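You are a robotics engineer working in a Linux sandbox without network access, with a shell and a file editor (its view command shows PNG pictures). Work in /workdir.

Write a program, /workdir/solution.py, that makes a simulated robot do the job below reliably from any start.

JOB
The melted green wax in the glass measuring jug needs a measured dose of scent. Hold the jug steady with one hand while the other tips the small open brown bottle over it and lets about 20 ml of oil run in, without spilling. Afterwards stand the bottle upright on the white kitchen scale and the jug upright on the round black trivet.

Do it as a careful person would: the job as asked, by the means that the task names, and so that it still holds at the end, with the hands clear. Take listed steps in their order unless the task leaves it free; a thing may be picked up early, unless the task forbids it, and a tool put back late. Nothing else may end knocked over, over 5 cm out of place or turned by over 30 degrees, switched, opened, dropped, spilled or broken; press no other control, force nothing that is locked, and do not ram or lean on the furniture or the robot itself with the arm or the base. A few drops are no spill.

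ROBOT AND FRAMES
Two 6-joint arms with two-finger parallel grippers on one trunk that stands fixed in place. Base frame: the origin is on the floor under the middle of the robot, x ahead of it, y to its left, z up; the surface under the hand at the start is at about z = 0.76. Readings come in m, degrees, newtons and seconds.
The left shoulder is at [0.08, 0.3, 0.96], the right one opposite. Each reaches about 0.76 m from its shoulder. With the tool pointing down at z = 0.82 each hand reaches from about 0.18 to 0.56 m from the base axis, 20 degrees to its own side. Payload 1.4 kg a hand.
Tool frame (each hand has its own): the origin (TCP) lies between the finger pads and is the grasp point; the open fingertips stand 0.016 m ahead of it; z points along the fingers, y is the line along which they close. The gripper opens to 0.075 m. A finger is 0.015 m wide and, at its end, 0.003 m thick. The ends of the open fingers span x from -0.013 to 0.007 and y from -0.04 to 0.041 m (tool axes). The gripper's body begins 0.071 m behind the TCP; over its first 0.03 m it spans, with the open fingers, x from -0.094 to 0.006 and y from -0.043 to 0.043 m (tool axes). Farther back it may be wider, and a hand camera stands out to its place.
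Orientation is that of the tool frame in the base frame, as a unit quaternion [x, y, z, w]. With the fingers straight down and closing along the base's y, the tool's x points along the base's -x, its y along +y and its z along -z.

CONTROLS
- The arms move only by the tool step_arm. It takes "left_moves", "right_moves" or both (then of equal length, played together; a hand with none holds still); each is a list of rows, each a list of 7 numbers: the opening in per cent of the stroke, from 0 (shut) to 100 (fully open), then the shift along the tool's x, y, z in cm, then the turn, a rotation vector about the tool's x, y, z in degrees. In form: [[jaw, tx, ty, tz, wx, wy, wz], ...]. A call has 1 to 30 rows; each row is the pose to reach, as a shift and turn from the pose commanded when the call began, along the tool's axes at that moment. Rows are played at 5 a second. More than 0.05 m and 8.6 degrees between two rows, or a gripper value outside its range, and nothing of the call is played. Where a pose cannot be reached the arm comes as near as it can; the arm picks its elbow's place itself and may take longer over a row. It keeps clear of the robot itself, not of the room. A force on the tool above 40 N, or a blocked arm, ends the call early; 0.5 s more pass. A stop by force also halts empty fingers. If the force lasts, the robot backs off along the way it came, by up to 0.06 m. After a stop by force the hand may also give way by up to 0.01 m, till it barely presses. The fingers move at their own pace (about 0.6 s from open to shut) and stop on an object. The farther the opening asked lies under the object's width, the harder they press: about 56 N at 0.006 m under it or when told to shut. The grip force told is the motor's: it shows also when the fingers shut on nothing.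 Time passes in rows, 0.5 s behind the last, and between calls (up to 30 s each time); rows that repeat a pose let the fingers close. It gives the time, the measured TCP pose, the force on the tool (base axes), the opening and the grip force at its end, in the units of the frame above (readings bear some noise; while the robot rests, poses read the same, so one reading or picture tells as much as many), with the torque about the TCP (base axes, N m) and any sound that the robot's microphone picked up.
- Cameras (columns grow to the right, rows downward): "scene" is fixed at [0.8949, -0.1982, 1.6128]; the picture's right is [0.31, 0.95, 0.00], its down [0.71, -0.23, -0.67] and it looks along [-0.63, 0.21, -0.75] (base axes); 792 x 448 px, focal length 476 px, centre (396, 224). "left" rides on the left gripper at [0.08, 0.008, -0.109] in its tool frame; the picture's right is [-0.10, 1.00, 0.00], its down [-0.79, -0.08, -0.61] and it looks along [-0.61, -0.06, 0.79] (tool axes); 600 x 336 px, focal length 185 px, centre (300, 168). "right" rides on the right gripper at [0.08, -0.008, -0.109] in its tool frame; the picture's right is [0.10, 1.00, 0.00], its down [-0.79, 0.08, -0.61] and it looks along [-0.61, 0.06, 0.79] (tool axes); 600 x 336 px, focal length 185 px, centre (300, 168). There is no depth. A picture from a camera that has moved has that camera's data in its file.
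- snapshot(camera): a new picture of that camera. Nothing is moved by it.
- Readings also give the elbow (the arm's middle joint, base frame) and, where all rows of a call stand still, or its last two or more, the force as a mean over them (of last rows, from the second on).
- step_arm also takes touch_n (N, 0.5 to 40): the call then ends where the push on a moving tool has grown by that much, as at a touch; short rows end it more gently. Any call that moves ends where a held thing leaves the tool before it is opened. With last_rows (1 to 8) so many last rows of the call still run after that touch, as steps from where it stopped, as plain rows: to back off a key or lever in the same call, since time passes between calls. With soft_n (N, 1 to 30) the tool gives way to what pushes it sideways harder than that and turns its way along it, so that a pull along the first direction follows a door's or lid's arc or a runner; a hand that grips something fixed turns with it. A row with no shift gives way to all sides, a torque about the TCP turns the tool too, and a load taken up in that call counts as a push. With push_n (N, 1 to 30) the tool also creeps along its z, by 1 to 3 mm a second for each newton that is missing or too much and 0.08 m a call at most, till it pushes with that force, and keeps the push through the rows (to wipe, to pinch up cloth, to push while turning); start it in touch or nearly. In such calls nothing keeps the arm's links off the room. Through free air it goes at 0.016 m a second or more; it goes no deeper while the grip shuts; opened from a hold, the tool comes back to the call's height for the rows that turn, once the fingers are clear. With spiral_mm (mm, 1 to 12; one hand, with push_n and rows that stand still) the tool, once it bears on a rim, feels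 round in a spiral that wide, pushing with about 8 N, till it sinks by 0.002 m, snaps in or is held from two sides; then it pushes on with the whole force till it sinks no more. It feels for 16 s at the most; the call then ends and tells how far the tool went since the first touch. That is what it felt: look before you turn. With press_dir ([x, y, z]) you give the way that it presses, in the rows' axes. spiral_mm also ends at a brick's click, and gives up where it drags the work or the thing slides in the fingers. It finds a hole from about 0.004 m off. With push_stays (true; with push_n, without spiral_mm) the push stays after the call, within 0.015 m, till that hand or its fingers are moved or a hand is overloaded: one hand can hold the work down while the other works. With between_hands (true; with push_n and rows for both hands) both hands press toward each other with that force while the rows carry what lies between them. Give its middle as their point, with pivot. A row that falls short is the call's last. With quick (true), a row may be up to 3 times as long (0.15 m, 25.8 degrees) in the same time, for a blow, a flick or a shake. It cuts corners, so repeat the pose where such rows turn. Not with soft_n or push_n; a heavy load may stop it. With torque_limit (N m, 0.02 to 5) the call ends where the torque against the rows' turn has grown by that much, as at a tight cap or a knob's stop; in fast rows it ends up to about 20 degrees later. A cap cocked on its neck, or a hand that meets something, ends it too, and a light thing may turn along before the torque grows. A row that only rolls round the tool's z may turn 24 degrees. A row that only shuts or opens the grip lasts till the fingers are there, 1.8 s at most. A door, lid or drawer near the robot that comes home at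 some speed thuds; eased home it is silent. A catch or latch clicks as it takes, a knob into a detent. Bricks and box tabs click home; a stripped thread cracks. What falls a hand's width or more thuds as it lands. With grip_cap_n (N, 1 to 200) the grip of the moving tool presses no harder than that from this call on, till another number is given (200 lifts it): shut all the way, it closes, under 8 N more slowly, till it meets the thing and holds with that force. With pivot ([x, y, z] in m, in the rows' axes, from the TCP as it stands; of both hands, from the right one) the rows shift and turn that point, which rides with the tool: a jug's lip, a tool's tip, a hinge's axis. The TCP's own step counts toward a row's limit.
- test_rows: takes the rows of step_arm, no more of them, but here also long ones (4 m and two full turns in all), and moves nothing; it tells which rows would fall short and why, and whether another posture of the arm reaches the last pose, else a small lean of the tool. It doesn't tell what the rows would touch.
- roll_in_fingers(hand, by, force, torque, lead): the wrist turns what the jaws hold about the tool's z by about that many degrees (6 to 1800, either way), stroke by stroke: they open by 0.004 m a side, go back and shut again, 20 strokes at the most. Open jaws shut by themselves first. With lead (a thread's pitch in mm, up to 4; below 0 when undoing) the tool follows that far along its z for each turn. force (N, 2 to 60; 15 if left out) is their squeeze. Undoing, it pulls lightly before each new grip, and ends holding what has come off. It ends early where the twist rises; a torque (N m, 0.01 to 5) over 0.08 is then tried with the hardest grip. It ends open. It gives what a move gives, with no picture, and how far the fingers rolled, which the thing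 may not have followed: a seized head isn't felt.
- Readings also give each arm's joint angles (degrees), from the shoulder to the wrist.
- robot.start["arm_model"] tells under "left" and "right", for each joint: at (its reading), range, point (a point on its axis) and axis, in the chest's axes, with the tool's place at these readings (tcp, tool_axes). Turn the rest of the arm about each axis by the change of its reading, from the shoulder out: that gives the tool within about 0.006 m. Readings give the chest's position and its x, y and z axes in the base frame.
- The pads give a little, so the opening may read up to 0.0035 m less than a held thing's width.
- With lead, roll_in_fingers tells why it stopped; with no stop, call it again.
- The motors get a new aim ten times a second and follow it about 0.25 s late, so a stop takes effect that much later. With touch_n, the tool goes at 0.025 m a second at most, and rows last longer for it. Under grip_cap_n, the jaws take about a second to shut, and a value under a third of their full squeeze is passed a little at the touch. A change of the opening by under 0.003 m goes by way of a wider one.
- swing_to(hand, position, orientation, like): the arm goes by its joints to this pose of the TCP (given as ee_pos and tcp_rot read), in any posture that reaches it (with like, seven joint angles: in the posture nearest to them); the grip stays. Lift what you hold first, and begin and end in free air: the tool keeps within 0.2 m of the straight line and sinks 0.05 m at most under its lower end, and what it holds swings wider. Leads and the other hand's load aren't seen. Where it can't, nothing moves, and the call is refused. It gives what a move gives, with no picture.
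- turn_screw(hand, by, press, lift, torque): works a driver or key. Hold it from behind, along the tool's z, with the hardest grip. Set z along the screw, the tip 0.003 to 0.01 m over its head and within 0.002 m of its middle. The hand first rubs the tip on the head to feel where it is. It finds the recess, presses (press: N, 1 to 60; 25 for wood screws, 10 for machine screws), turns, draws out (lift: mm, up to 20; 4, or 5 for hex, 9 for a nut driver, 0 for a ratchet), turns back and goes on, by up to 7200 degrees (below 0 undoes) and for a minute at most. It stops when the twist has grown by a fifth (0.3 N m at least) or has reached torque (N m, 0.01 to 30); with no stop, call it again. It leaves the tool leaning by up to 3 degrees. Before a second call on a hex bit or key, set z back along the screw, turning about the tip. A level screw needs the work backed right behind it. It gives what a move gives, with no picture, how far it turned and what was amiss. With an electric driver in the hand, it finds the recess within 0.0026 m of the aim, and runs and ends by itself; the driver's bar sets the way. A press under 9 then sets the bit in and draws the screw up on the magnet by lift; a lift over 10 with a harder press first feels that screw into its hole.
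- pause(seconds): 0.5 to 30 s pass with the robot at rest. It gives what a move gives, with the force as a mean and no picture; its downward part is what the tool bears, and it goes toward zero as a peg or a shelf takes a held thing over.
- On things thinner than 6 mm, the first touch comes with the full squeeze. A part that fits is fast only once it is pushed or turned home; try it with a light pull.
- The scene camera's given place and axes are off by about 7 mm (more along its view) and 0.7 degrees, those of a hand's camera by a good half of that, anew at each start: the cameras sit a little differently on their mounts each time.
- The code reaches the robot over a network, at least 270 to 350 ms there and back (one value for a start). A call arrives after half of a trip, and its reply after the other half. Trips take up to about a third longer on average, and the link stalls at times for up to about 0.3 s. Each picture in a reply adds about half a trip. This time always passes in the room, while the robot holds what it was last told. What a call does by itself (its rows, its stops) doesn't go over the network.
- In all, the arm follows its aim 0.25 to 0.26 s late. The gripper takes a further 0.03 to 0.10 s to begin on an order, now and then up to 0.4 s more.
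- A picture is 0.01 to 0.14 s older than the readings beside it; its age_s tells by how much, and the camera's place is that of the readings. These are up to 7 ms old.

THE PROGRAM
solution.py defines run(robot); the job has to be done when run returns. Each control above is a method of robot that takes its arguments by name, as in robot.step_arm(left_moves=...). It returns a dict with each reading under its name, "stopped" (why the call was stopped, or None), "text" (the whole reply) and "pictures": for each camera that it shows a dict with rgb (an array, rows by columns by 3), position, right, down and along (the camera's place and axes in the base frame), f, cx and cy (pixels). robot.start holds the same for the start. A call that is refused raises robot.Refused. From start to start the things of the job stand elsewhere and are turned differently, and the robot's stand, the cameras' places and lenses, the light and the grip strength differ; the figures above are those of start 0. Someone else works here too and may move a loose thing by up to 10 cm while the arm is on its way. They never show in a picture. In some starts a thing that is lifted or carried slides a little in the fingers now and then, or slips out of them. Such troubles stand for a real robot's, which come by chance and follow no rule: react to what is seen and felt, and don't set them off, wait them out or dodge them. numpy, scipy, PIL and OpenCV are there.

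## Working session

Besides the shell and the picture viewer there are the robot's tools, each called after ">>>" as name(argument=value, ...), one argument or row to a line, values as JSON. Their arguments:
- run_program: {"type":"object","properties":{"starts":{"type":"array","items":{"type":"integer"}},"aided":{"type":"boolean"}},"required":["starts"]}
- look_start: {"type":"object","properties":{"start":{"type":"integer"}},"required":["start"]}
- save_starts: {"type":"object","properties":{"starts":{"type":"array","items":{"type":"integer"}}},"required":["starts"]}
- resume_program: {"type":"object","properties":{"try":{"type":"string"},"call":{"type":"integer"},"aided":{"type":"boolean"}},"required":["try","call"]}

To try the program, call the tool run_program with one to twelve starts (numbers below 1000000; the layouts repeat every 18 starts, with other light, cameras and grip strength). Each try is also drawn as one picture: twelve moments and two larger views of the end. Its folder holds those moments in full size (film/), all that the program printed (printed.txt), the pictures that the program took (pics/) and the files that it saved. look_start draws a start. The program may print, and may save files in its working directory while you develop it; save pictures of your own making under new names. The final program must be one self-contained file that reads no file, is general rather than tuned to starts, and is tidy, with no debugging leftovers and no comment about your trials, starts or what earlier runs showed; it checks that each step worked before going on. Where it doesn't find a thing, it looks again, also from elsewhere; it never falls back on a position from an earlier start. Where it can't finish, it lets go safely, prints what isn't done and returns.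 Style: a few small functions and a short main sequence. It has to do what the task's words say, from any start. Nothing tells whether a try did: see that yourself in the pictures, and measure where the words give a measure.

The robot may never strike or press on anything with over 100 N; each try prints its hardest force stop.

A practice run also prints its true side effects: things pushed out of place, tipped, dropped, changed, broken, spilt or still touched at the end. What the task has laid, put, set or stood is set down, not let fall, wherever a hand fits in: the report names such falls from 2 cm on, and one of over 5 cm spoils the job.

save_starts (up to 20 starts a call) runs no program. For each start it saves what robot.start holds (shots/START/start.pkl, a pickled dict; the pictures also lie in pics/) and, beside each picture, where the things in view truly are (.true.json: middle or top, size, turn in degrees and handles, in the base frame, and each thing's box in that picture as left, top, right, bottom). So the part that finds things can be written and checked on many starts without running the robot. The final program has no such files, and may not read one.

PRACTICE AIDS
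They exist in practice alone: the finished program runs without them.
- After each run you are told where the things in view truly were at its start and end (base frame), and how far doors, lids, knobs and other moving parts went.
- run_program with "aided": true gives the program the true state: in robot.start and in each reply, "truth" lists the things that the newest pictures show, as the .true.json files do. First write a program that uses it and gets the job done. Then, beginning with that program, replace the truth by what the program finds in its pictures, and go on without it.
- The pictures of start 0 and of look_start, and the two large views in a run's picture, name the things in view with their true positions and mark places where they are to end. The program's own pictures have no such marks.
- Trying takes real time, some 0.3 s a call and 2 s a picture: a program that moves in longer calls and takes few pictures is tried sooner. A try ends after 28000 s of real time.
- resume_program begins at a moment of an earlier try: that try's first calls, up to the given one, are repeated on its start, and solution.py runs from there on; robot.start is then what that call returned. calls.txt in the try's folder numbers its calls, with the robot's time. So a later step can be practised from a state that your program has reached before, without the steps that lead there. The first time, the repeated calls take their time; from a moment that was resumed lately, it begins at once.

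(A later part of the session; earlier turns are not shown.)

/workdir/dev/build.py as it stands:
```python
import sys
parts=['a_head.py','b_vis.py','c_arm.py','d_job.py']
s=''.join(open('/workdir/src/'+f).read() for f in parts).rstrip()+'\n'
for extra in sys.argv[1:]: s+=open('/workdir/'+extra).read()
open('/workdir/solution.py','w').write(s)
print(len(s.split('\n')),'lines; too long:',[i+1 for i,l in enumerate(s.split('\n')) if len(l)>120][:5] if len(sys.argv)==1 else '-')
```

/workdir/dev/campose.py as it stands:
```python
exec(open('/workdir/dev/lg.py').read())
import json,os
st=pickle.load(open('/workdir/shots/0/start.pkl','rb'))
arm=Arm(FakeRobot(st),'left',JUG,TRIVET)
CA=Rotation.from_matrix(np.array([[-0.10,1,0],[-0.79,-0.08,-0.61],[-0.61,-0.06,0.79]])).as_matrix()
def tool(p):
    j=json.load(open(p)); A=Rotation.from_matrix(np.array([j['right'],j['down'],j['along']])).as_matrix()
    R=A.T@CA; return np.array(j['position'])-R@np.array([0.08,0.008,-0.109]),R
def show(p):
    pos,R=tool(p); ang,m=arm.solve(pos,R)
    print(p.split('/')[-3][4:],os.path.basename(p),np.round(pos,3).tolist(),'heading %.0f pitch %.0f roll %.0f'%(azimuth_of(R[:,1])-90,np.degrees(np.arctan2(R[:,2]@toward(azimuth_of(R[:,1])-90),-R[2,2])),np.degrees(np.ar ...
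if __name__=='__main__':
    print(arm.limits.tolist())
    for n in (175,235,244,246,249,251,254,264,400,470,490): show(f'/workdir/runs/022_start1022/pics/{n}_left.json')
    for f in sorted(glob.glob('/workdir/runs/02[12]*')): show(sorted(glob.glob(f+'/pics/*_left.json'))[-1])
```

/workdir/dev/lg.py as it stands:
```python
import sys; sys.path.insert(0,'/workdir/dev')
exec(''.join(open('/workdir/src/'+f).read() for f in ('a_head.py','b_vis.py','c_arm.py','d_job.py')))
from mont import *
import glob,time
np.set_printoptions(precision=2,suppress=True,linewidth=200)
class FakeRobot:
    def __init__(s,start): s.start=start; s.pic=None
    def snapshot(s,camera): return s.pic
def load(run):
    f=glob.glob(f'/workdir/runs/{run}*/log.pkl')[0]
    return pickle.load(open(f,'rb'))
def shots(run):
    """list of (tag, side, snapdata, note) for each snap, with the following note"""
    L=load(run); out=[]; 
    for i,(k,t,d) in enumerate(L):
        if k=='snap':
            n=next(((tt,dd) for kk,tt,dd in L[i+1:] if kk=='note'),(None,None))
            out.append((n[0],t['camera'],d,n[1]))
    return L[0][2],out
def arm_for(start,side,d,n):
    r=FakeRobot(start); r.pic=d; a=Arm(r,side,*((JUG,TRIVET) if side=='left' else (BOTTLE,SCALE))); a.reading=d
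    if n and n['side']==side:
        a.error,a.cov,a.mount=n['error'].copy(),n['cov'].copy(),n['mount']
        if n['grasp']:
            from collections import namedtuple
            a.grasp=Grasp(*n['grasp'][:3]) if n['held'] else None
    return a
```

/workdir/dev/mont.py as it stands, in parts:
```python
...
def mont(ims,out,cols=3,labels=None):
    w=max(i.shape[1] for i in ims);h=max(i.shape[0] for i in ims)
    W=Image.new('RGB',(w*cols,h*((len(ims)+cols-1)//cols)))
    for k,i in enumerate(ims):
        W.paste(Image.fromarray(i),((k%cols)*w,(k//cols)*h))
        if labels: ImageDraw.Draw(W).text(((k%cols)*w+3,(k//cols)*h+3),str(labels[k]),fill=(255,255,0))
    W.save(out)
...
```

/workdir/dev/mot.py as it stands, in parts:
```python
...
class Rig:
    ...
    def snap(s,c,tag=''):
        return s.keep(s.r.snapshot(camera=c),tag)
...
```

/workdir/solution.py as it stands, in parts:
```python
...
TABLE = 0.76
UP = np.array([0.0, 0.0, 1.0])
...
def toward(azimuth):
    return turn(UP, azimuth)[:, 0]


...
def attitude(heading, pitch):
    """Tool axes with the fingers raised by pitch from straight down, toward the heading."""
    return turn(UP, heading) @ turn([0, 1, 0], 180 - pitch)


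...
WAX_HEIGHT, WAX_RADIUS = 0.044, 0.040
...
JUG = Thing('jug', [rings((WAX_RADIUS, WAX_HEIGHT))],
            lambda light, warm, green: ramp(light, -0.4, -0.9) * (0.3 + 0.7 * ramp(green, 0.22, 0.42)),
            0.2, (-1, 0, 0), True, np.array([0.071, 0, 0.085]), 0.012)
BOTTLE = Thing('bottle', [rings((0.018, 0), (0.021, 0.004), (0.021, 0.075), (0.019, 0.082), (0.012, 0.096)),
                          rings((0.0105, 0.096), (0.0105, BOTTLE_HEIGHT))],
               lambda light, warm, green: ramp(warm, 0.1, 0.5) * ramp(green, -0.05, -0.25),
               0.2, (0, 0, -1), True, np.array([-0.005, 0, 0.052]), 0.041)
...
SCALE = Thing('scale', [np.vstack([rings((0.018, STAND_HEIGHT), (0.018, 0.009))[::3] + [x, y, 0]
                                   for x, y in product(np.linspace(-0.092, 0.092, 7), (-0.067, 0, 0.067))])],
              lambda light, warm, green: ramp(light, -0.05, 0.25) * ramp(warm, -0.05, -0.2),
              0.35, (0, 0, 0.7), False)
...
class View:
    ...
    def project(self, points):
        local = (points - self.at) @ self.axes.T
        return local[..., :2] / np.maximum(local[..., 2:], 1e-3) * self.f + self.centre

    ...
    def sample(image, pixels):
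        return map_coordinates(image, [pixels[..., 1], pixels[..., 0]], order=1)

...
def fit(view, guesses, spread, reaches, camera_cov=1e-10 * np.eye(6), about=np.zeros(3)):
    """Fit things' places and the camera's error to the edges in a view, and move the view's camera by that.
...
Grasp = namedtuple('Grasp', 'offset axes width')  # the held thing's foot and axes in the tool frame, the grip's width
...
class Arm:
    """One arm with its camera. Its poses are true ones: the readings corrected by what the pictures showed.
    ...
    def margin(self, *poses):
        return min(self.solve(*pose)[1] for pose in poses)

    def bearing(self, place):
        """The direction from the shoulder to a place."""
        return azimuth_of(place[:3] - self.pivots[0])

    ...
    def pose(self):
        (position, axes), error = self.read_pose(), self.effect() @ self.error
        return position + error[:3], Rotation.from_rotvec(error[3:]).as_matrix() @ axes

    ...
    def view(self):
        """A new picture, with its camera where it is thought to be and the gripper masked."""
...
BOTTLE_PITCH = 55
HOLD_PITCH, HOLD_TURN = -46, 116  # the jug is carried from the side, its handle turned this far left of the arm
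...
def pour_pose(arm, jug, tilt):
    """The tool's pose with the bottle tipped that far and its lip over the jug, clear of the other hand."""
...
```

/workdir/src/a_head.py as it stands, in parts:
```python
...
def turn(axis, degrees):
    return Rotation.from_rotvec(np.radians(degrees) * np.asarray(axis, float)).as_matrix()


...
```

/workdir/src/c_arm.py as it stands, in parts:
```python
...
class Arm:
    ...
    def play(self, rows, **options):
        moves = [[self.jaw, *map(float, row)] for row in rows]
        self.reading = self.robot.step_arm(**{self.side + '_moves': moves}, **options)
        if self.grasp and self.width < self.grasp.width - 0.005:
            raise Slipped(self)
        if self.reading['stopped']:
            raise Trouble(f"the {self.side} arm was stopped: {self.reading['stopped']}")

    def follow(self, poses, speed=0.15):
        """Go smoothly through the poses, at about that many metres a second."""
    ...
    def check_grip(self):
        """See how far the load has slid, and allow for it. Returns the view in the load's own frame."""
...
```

View /tmp/m1.png

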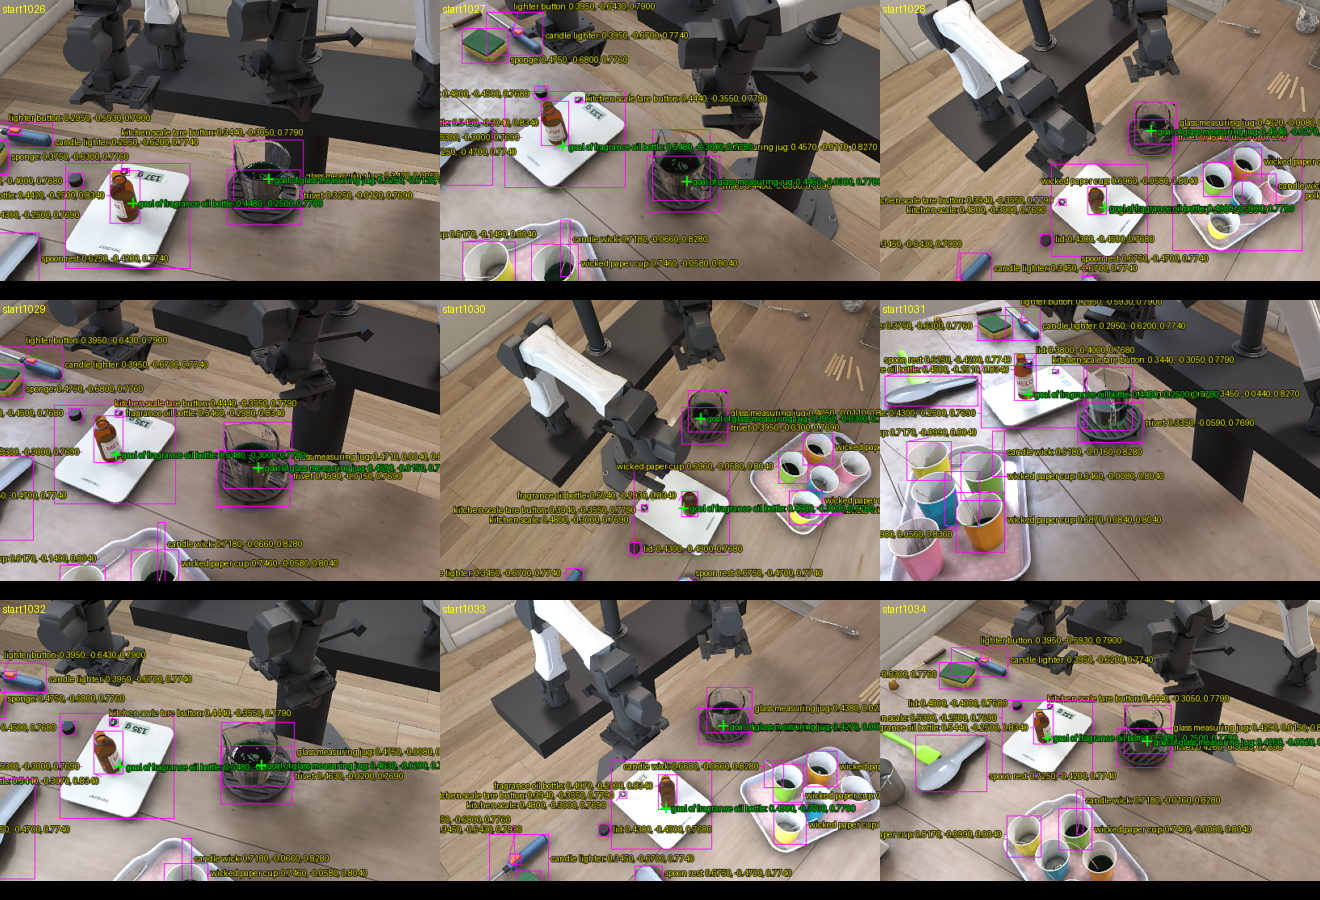

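View /tmp/m.png

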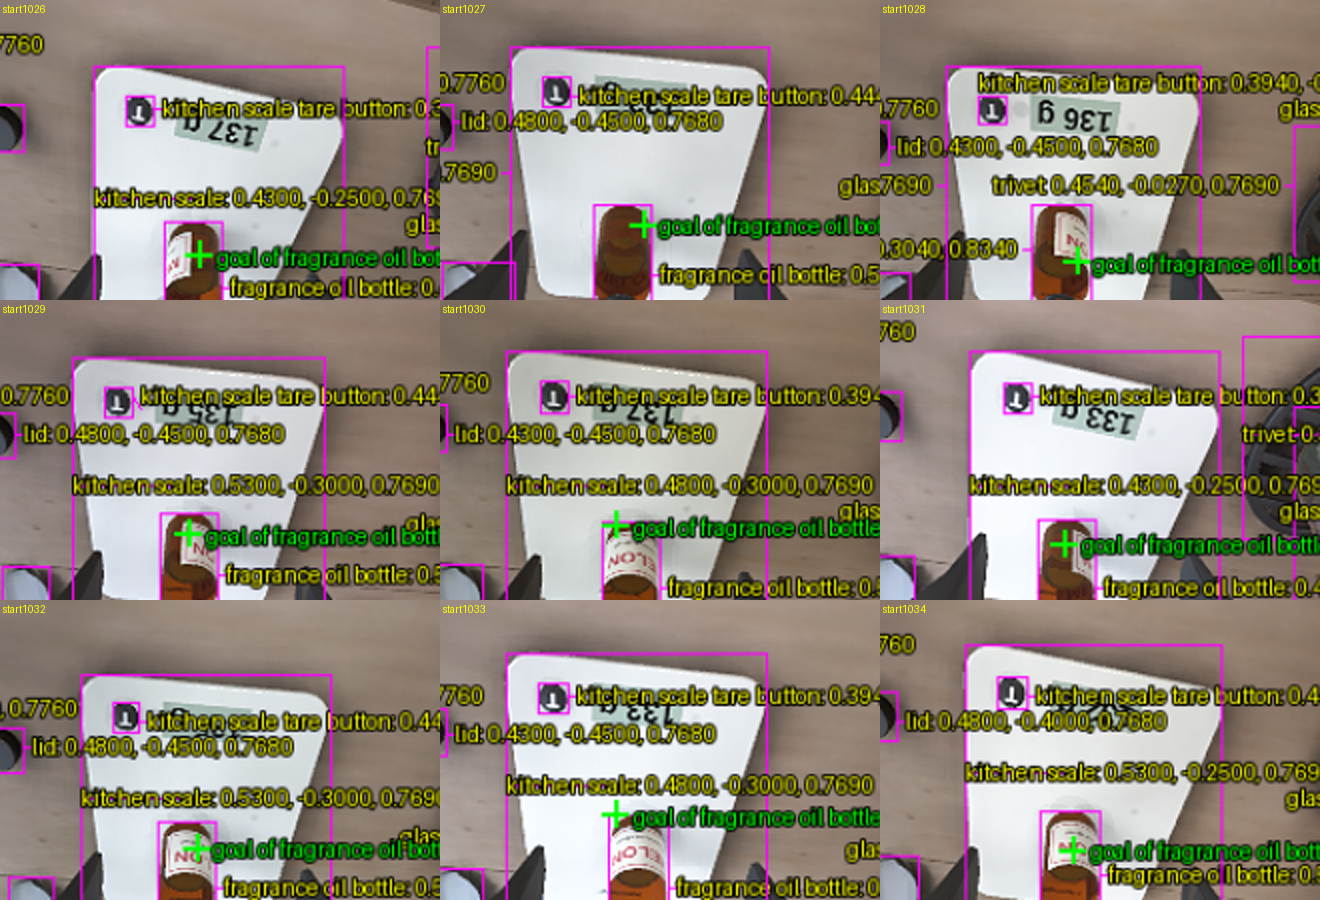

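```bash
cd /workdir; python3 - <<'EOF'
exec(open('/workdir/dev/lg.py').read())
from PIL import Image
ims=[];lab=[]
# (start, centre of the display in film.png)
for s,(x,y) in [(1027,(60+152,700+107)),(1029,(60+140,700+121)),(1032,(60+143,700+128)),(1034,(60+190,700+117)),(1030,(860+100,650+56)),(1033,(860+98,650+55)),(1034,(860+112,650+54)),(1027,(860+100,650+50))]:
    im=np.array(Image.open(f'/workdir/runs/024_start{s}/film.png').convert('RGB'))[y-18:y+18,x-28:x+28][::-1,::-1]
    ims.append(cv2.resize(np.ascontiguousarray(im),None,fx=6,fy=6,interpolation=cv2.INTER_LANCZOS4)); lab.append(str(s))
mont(ims,'/tmp/m.png',4,lab)
EOF
```

```text
(no output)
```

View /tmp/m.png

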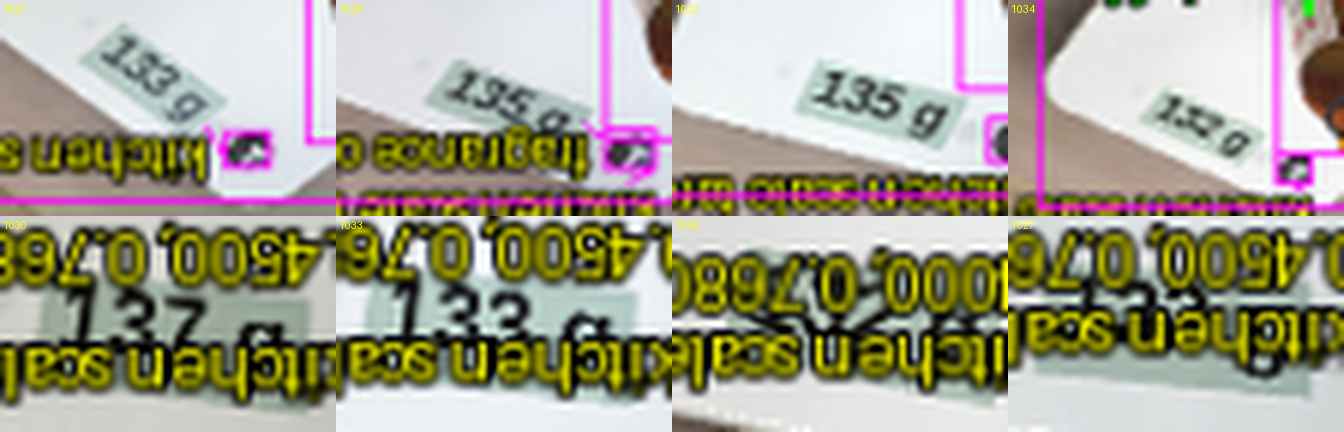

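```bash
cd /workdir; cp solution.py dev/solution_v4.py; python3 - <<'EOF'
__name__='x'
exec(open('/workdir/dev/campose.py').read())
a=Arm(FakeRobot(st),'right',BOTTLE,SCALE)
inner=attitude(0,BOTTLE_PITCH).T; a.grasp=Grasp(-inner@BOTTLE.grip,inner,0.041)
for tx,ty in [(0.325,-0.012),(0.384,0.005),(0.395,-0.03),(0.457,0.019)]:
    jug=np.array([tx,ty,TABLE+0.033,0]); jug[3]=arm.bearing(jug)+HOLD_TURN
    print(tx,ty,[(t,round(max(-99,float(a.margin(pour_pose(a,jug,t)))))) for t in (72,85,95,105,115,125,135)])
EOF
ls shots | head -3; python3 - <<'EOF'
import json,glob
f=sorted(glob.glob('/workdir/shots/0/**/*.true.json',recursive=True))
print(f[:3])
for g in f[:3]:
    for t in (lambda j: j if isinstance(j,list) else j.get('things',j))(json.load(open(g))):
        if 'bottle' in str(t) or 'jug' in str(t): print(t)
    break
EOF
```

```text
0.325 -0.012 [(72, 54), (85, 42), (95, 33), (105, 24), (115, 15), (125, 7), (135, -41)]
0.384 0.005 [(72, 48), (85, 43), (95, 37), (105, 29), (115, 18), (125, -1), (135, -31)]
0.395 -0.03 [(72, 46), (85, 40), (95, 35), (105, 27), (115, 15), (125, -4), (135, -31)]
0.457 0.019 [(72, 36), (85, 29), (95, 22), (105, 13), (115, 2), (125, -14), (135, -32)]
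0
1
10
['/workdir/shots/0/pics/000_left.true.json', '/workdir/shots/0/pics/000_right.true.json', '/workdir/shots/0/pics/000_scene.true.json']
{'name': 'glass measuring jug', 'centre': [0.379, 0.232, 0.809], 'size': [0.145, 0.104, 0.099], 'yaw': -166.0, 'tilt': 0, 'foot_top_z': [0.76, 0.859], 'box': [124, 13, 268, 174]}
{'name': 'fragrance oil bottle', 'centre': [0.463, 0.037, 0.816], 'size': [0.042, 0.042, 0.113], 'yaw': 53.0, 'tilt': 0, 'foot_top_z': [0.76, 0.873], 'box': [77, 153, 162, 225]}
```

```bash
cd /workdir; cat > dev/z_empty.py <<'EOF'

# ---- DEV: empty the bottle, to weigh its oil
def let_run(left, right, jug):
    left.check_grip()
    for tilt in range(78, 125, 3):
        right.follow([pour_pose(right, jug, tilt)], 0.05)
        right.play(np.zeros((15, 6)))
        left.check_grip()
    right.play(np.zeros((30, 6))); right.play(np.zeros((30, 6)))
    left.check_grip()
    right.poured = 20
EOF
python3 dev/build.py dev/z_empty.py src/z_dev.py
```

```text
979 lines; too long: -
```

>>> run_program(
  starts=[1008],
  aided=true,
)

```text
start 1008: the program ran to its end; ended at 432 s after 307 calls; force stops 0; side effects: none; picture: runs/025_start1008/film.png
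truly, at the start (base frame, m): glass measuring jug middle [0.379, 0.232, 0.809], turned -166.0 degrees; fragrance oil bottle middle [0.463, 0.037, 0.816], turned 53.0 degrees; kitchen scale pan top [0.448, -0.25, 0.778], turned -90.0 degrees; trivet top [0.325, -0.012, 0.778], turned 97.0 degrees; kitchen scale tare button middle [0.344, -0.305, 0.779], slid to -0.0 (shut 0.0, open 0.002); kitchen scale middle [0.43, -0.25, 0.769], turned -90.0 degrees; lid middle [0.38, -0.4, 0.768], turned -90.0 degrees; spoon rest middle [0.625, -0.42, 0.774], turned -6.0 degrees; craft stick middle [0.62, 0.485, 0.761], turned -92.0 degrees; trivet middle [0.325, -0.012, 0.769], turned 97.0 degrees; candle lighter middle [0.295, -0.62, 0.774], turned -90.0 degrees; craft stick middle [0.632, 0.474, 0.761], turned -91.0 degrees; craft stick middle [0.662, 0.469, 0.761], turned -88.0 degrees; craft stick middle [0.647, 0.491, 0.761], turned -90.0 degrees; sponge middle [0.375, -0.63, 0.776]; candle wick middle [0.618, -0.016, 0.828]
truly, at the end (base frame, m): glass measuring jug middle [0.344, -0.007, 0.827], turned -126.0 degrees; fragrance oil bottle middle [0.439, -0.252, 0.834], turned 21.0 degrees; kitchen scale pan top [0.448, -0.25, 0.778], turned -90.0 degrees; kitchen scale tare button middle [0.344, -0.305, 0.779], slid to -0.0 (shut 0.0, open 0.002); kitchen scale middle [0.43, -0.25, 0.769], turned -90.0 degrees; trivet middle [0.325, -0.012, 0.769], turned 97.0 degrees; lid middle [0.38, -0.4, 0.768], turned -90.0 degrees; candle lighter middle [0.295, -0.62, 0.774], turned -90.0 degrees; lighter button middle [0.295, -0.593, 0.79], slid to -0.0 (shut 0.0, open 0.004); candle wick middle [0.618, -0.016, 0.828]; spoon rest middle [0.625, -0.42, 0.774], turned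 -6.0 degrees; sponge middle [0.375, -0.63, 0.776]; wicked paper cup middle [0.646, -0.008, 0.804], turned -50.0 degrees; candle wick middle [0.698, 0.056, 0.836]; wicked paper cup middle [0.687, 0.084, 0.804], turned -10.0 degrees; wicked paper cup middle [0.717, -0.099, 0.804], turned -65.0 degrees
truly, parts that move: kitchen scale tare button slides from 0 (shut) to 2 (open) mm: -0 at the start, -0 to -0 on the way, -0 at the end; lighter button slides from 0 (shut) to 4 (open) mm: -0 at the start, -0 to -0 on the way, -0 at the end
```

```bash
cd /workdir; python3 dev/build.py; cmp solution.py dev/solution_v4.py && echo restored; ls runs | tail -1; grep let_ru runs/025_start1008/notes.txt | cut -c1-130; python3 - <<'EOF'
exec(open('/workdir/dev/lg.py').read())
from PIL import Image
L=load('025_start1008'); ims=[];lab=[]
for k,t,d in L:
    if k=='snap': snap=d
    if k=='note' and t=='grip/let_ru':
        ims.append(np.ascontiguousarray(snap['pictures']['left']['rgb'][20:220,200:400])); lab.append(str(snap['truth0']['bottle'][4]))
p=sorted(glob.glob('/workdir/runs/025_start1008/pics/*_right.png'))[-1]
ims.append(np.ascontiguousarray(np.array(Image.open(p).convert('RGB'))[30:230,200:400][::-1,::-1])); lab.append('end')
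mont(ims,'/tmp/m.png',7,lab)
EOF
```

```text
904 lines; too long: []
restored
025_start1008
208.8 #77 l grip/let_ru  w11.8 tilt 0.2 pitch 46 grip 83 btilt 71.97 (71.0) ml 0.0 | jug z35 off [-3. -5.  5.] t1 az+0
216.1 #78 l grip/let_ru  w11.8 tilt 0.2 pitch 46 grip 83 btilt 77.67 (76.0) ml 0.0 | jug z35 off [-3. -5.  5.] t1 az+0
223.0 #79 l grip/let_ru  w11.8 tilt 0.2 pitch 46 grip 83 btilt 81.29 (80.0) ml 0.0 | jug z35 off [-3. -6.  5.] t1 az+0
229.7 #80 l grip/let_ru  w11.8 tilt 0.3 pitch 46 grip 83 btilt 83.64 (82.0) ml 0.0 | jug z35 off [-3. -6.  5.] t1 az-0
236.6 #81 l grip/let_ru  w11.8 tilt 0.3 pitch 46 grip 83 btilt 86.89 (86.0) ml 0.0 | jug z35 off [-3. -6.  5.] t1 az-0
243.5 #82 l grip/let_ru  w11.8 tilt 0.3 pitch 46 grip 83 btilt 90.27 (89.0) ml 0.0 | jug z35 off [-3. -6.  5.] t1 az-0
250.4 #83 l grip/let_ru  w11.8 tilt 0.3 pitch 46 grip 83 btilt 93.02 (92.0) ml 0.0 | jug z35 off [-3. -5.  5.] t2 az-0
257.3 #84 l grip/let_ru  w11.8 tilt 0.2 pitch 46 grip 83 btilt 95.89 (95.0) ml 0.0 | jug z35 off [-3. -5.  5.] t2 az-0
264.3 #85 l grip/let_ru  w11.8 tilt 0.2 pitch 46 grip 83 btilt 99.33 (98.0) ml 0.0 | jug z35 off [-3. -5.  5.] t2 az-0
271.0 #86 l grip/let_ru  w11.8 tilt 0.2 pitch 46 grip 83 btilt 101.65 (100.0) ml 0.0 | jug z34 off [-3. -5.  5.] t2 az-0
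278.0 #87 l grip/let_ru  w11.8 tilt 0.2 pitch 46 grip 83 btilt 105.58 (104.0) ml 0.0 | jug z34 off [-3. -6.  5.] t2 az-0
284.7 #88 l grip/let_ru  w11.8 tilt 0.1 pitch 46 grip 83 btilt 107.97 (107.0) ml 0.0 | jug z34 off [-3. -6.  5.] t2 az+0
291.6 #89 l grip/let_ru  w11.8 tilt 0.1 pitch 46 grip 83 btilt 110.93 (110.0) ml 0.0 | jug z34 off [-3. -6.  5.] t2 az+0
298.5 #90 l grip/let_ru  w11.8 tilt 0.1 pitch 46 grip 83 btilt 113.80 (112.0) ml 0.0 | jug z34 off [-3. -6.  6.] t2 az+0
305.4 #91 l grip/let_ru  w11.8 tilt 0.1 pitch 46 grip 83 btilt 117.10 (116.0) ml 0.0 | jug z34 off [-3. -6.  6.] t3 az+0
312.3 #92 l grip/let_ru  w11.8 tilt 0.1 pitch 46 grip 83 btilt 120.01 (119.0) ml 0.0 | jug z34 off [-3. -6.  6.] t3 az+0
319.2 #93 l grip/let_ru  w11.8 tilt 0.1 pitch 46 grip 83 btilt 123.17 (122.0) ml 0.0 | jug z34 off [-4. -6.  6.] t3 az-0
334.4 #94 l grip/let_ru  w11.8 tilt 0.2 pitch 46 grip 83 btilt 123.21 (122.0) ml 0.0 | jug z34 off [-4. -6.  7.] t3 az+0
```

View /tmp/m.png

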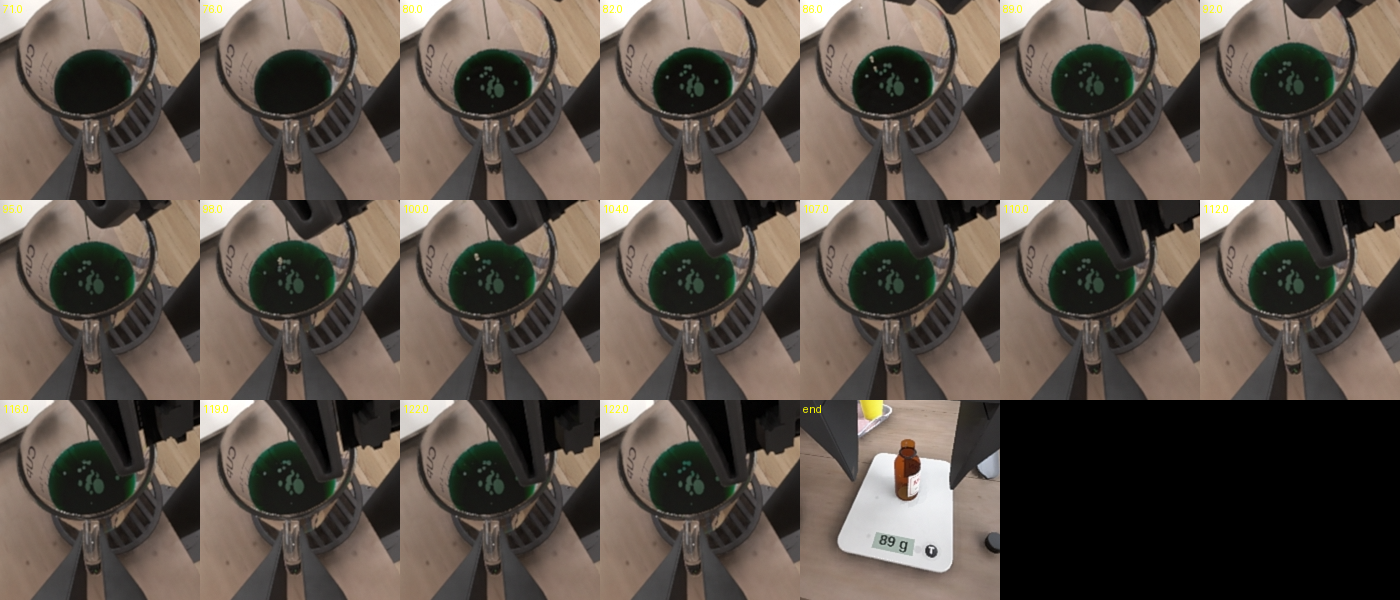

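```bash
cd /workdir; cmp solution.py dev/solution_v4.py && echo "solution.py is the final file"; python3 - <<'EOF'
exec(open('/workdir/dev/lg.py').read())
L=load('025_start1008'); start=L[0][2]; V=[]
for k,t,d in L:
    if k=='snap': snap=d
    if k=='note' and t=='grip/let_ru':
        a=arm_for(start,'left',snap,d); v=a.view(); (p,ax),(off,inner,_)=a.pose(),a.grasp
        v.at,v.axes=((v.at-p)@ax-off)@inner,v.axes@ax@inner; V.append((snap['truth0']['bottle'][4],v))
(base,),_,_,_=fit(V[0][1],[(JUG,np.zeros(4))],[0.006,0.006,0.0,0],(7,5,3,2,2))
def radius(v,h,angles):
    """the wax's edge in the plane of height h, along rays from the jug's axis"""
    rs=np.arange(0.030,0.052,0.0001); out=[]
    for an in angles:
        px=v.project(base[:3]+h*UP+rs[:,None]*toward(an)); g=gaussian_filter1d(v.sample(v.rgb[...,0],px),4,order=1)
        out.append(rs[g.argmax()])
    return np.array(out)
ang=np.r_[np.arange(170,262,4)]
r0=radius(V[0][1],WAX_HEIGHT,ang)
for slope in (0.125,0.17):
    res=[]
    for tilt,v in V:
        dh=min(np.arange(-0.002,0.02,0.0002),key=lambda dh:np.median(np.abs(radius(v,WAX_HEIGHT+dh,ang)-r0-slope*dh)))
        r=np.median(r0); res.append('%d:%.0f'%(tilt,1e6*np.pi*dh*(r+slope*dh/2)**2))
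    print('r0 %.1f slope'%(1000*r),slope,'rise %.1f mm'%(1000*dh),'ml:',*res)
EOF
```

```text
solution.py is the final file
r0 40.0 slope 0.125 rise 10.8 mm ml: 71:0 76:0 80:3 82:11 86:22 89:36 92:43 95:54 98:60 100:62 104:65 107:64 110:65 112:64 116:63 119:62 122:62 122:56
r0 40.0 slope 0.17 rise 11.0 mm ml: 71:0 76:0 80:3 82:10 86:21 89:34 92:42 95:51 98:57 100:59 104:59 107:60 110:60 112:61 116:59 119:58 122:58 122:58
```

```bash
cd /workdir; python3 - <<'EOF'
exec(open('/workdir/dev/lg.py').read())
L=load('025_start1008'); start=L[0][2]; V=[]
for k,t,d in L:
    if k=='snap': snap=d
    if k=='note' and t=='grip/let_ru':
        a=arm_for(start,'left',snap,d); v=a.view(); (p,ax),(off,inner,_)=a.pose(),a.grasp
        v.at,v.axes=((v.at-p)@ax-off)@inner,v.axes@ax@inner; V.append((snap['truth0']['bottle'][4],v))
pads=-off@inner
(base,),_,_,_=fit(V[0][1],[(JUG,np.zeros(4))],[0.006,0.006,0.0,0],(7,5,3,2,2))
def swung(P,a): return (P-pads)@turn([0,1,0],a).T+pads
# the printed letters on the glass wall
A,Z=np.meshgrid(np.radians(np.arange(215,275,0.5)),np.arange(0.072,0.094,0.0005)); R=0.042+0.15*(Z-0.044)
W=np.stack([R*np.cos(A),R*np.sin(A),Z],-1)+base[:3]
sides=[W,W*[1,-1,1]+[0,2*base[1],0]]
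def patch(v,P):
    g=v.sample(v.rgb.mean(2),v.project(P)).astype(np.float32); g=g-cv2.GaussianBlur(g,(0,0),4); return g/np.linalg.norm(g)
P=max(sides,key=lambda P:(patch(V[0][1],P)*patch(V[6][1],P)).sum()); ref=patch(V[0][1],P)
def radius(v,h,angles,a):
    rs=np.arange(0.030,0.052,0.0001); out=[]; c=swung(base[:3]+h*UP,a)
    for an in angles:
        px=v.project(c+rs[:,None]*toward(an)); g=gaussian_filter1d(v.sample(v.rgb[...,0],px),4,order=1); out.append(rs[g.argmax()])
    return np.array(out)
ang=np.r_[np.arange(170,262,4)]; r0=radius(V[0][1],WAX_HEIGHT,ang,0); slope=0.15
for tilt,v in V:
    a=max(np.arange(-4,1,0.05),key=lambda a:(patch(v,swung(P,a))*ref).sum())
    dh=min(np.arange(-0.002,0.02,0.0002),key=lambda dh:np.median(np.abs(radius(v,WAX_HEIGHT+dh,ang,a)-r0-slope*dh)))
    print('%d: sag %.2f match %.2f rise %.1f ml %.0f'%(tilt,-a,(patch(v,swung(P,a))*ref).sum(),1000*dh,1e6*np.pi*dh*(0.040+slope*dh/2)**2))
EOF
```

```text
71: sag 0.00 match 1.00 rise 0.0 ml 0
76: sag -0.05 match 0.99 rise 0.0 ml 0
80: sag 0.00 match 0.99 rise 0.6 ml 3
82: sag 0.05 match 0.98 rise 2.2 ml 11
86: sag 0.15 match 0.98 rise 4.6 ml 24
89: sag 0.15 match 0.97 rise 7.0 ml 36
92: sag 0.35 match 0.97 rise 8.6 ml 45
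95: sag 0.40 match 0.92 rise 10.4 ml 54
98: sag 0.50 match 0.94 rise 12.0 ml 63
100: sag 0.55 match 0.87 rise 12.0 ml 63
104: sag 0.70 match 0.90 rise 12.6 ml 66
107: sag 0.75 match 0.92 rise 12.8 ml 67
110: sag 0.95 match 0.93 rise 13.2 ml 70
112: sag 1.20 match 0.91 rise 13.4 ml 71
116: sag 1.45 match 0.89 rise 13.4 ml 71
119: sag 1.60 match 0.83 rise 13.4 ml 71
122: sag 1.65 match 0.71 rise 13.4 ml 71
122: sag 2.30 match 0.87 rise 13.8 ml 73
```

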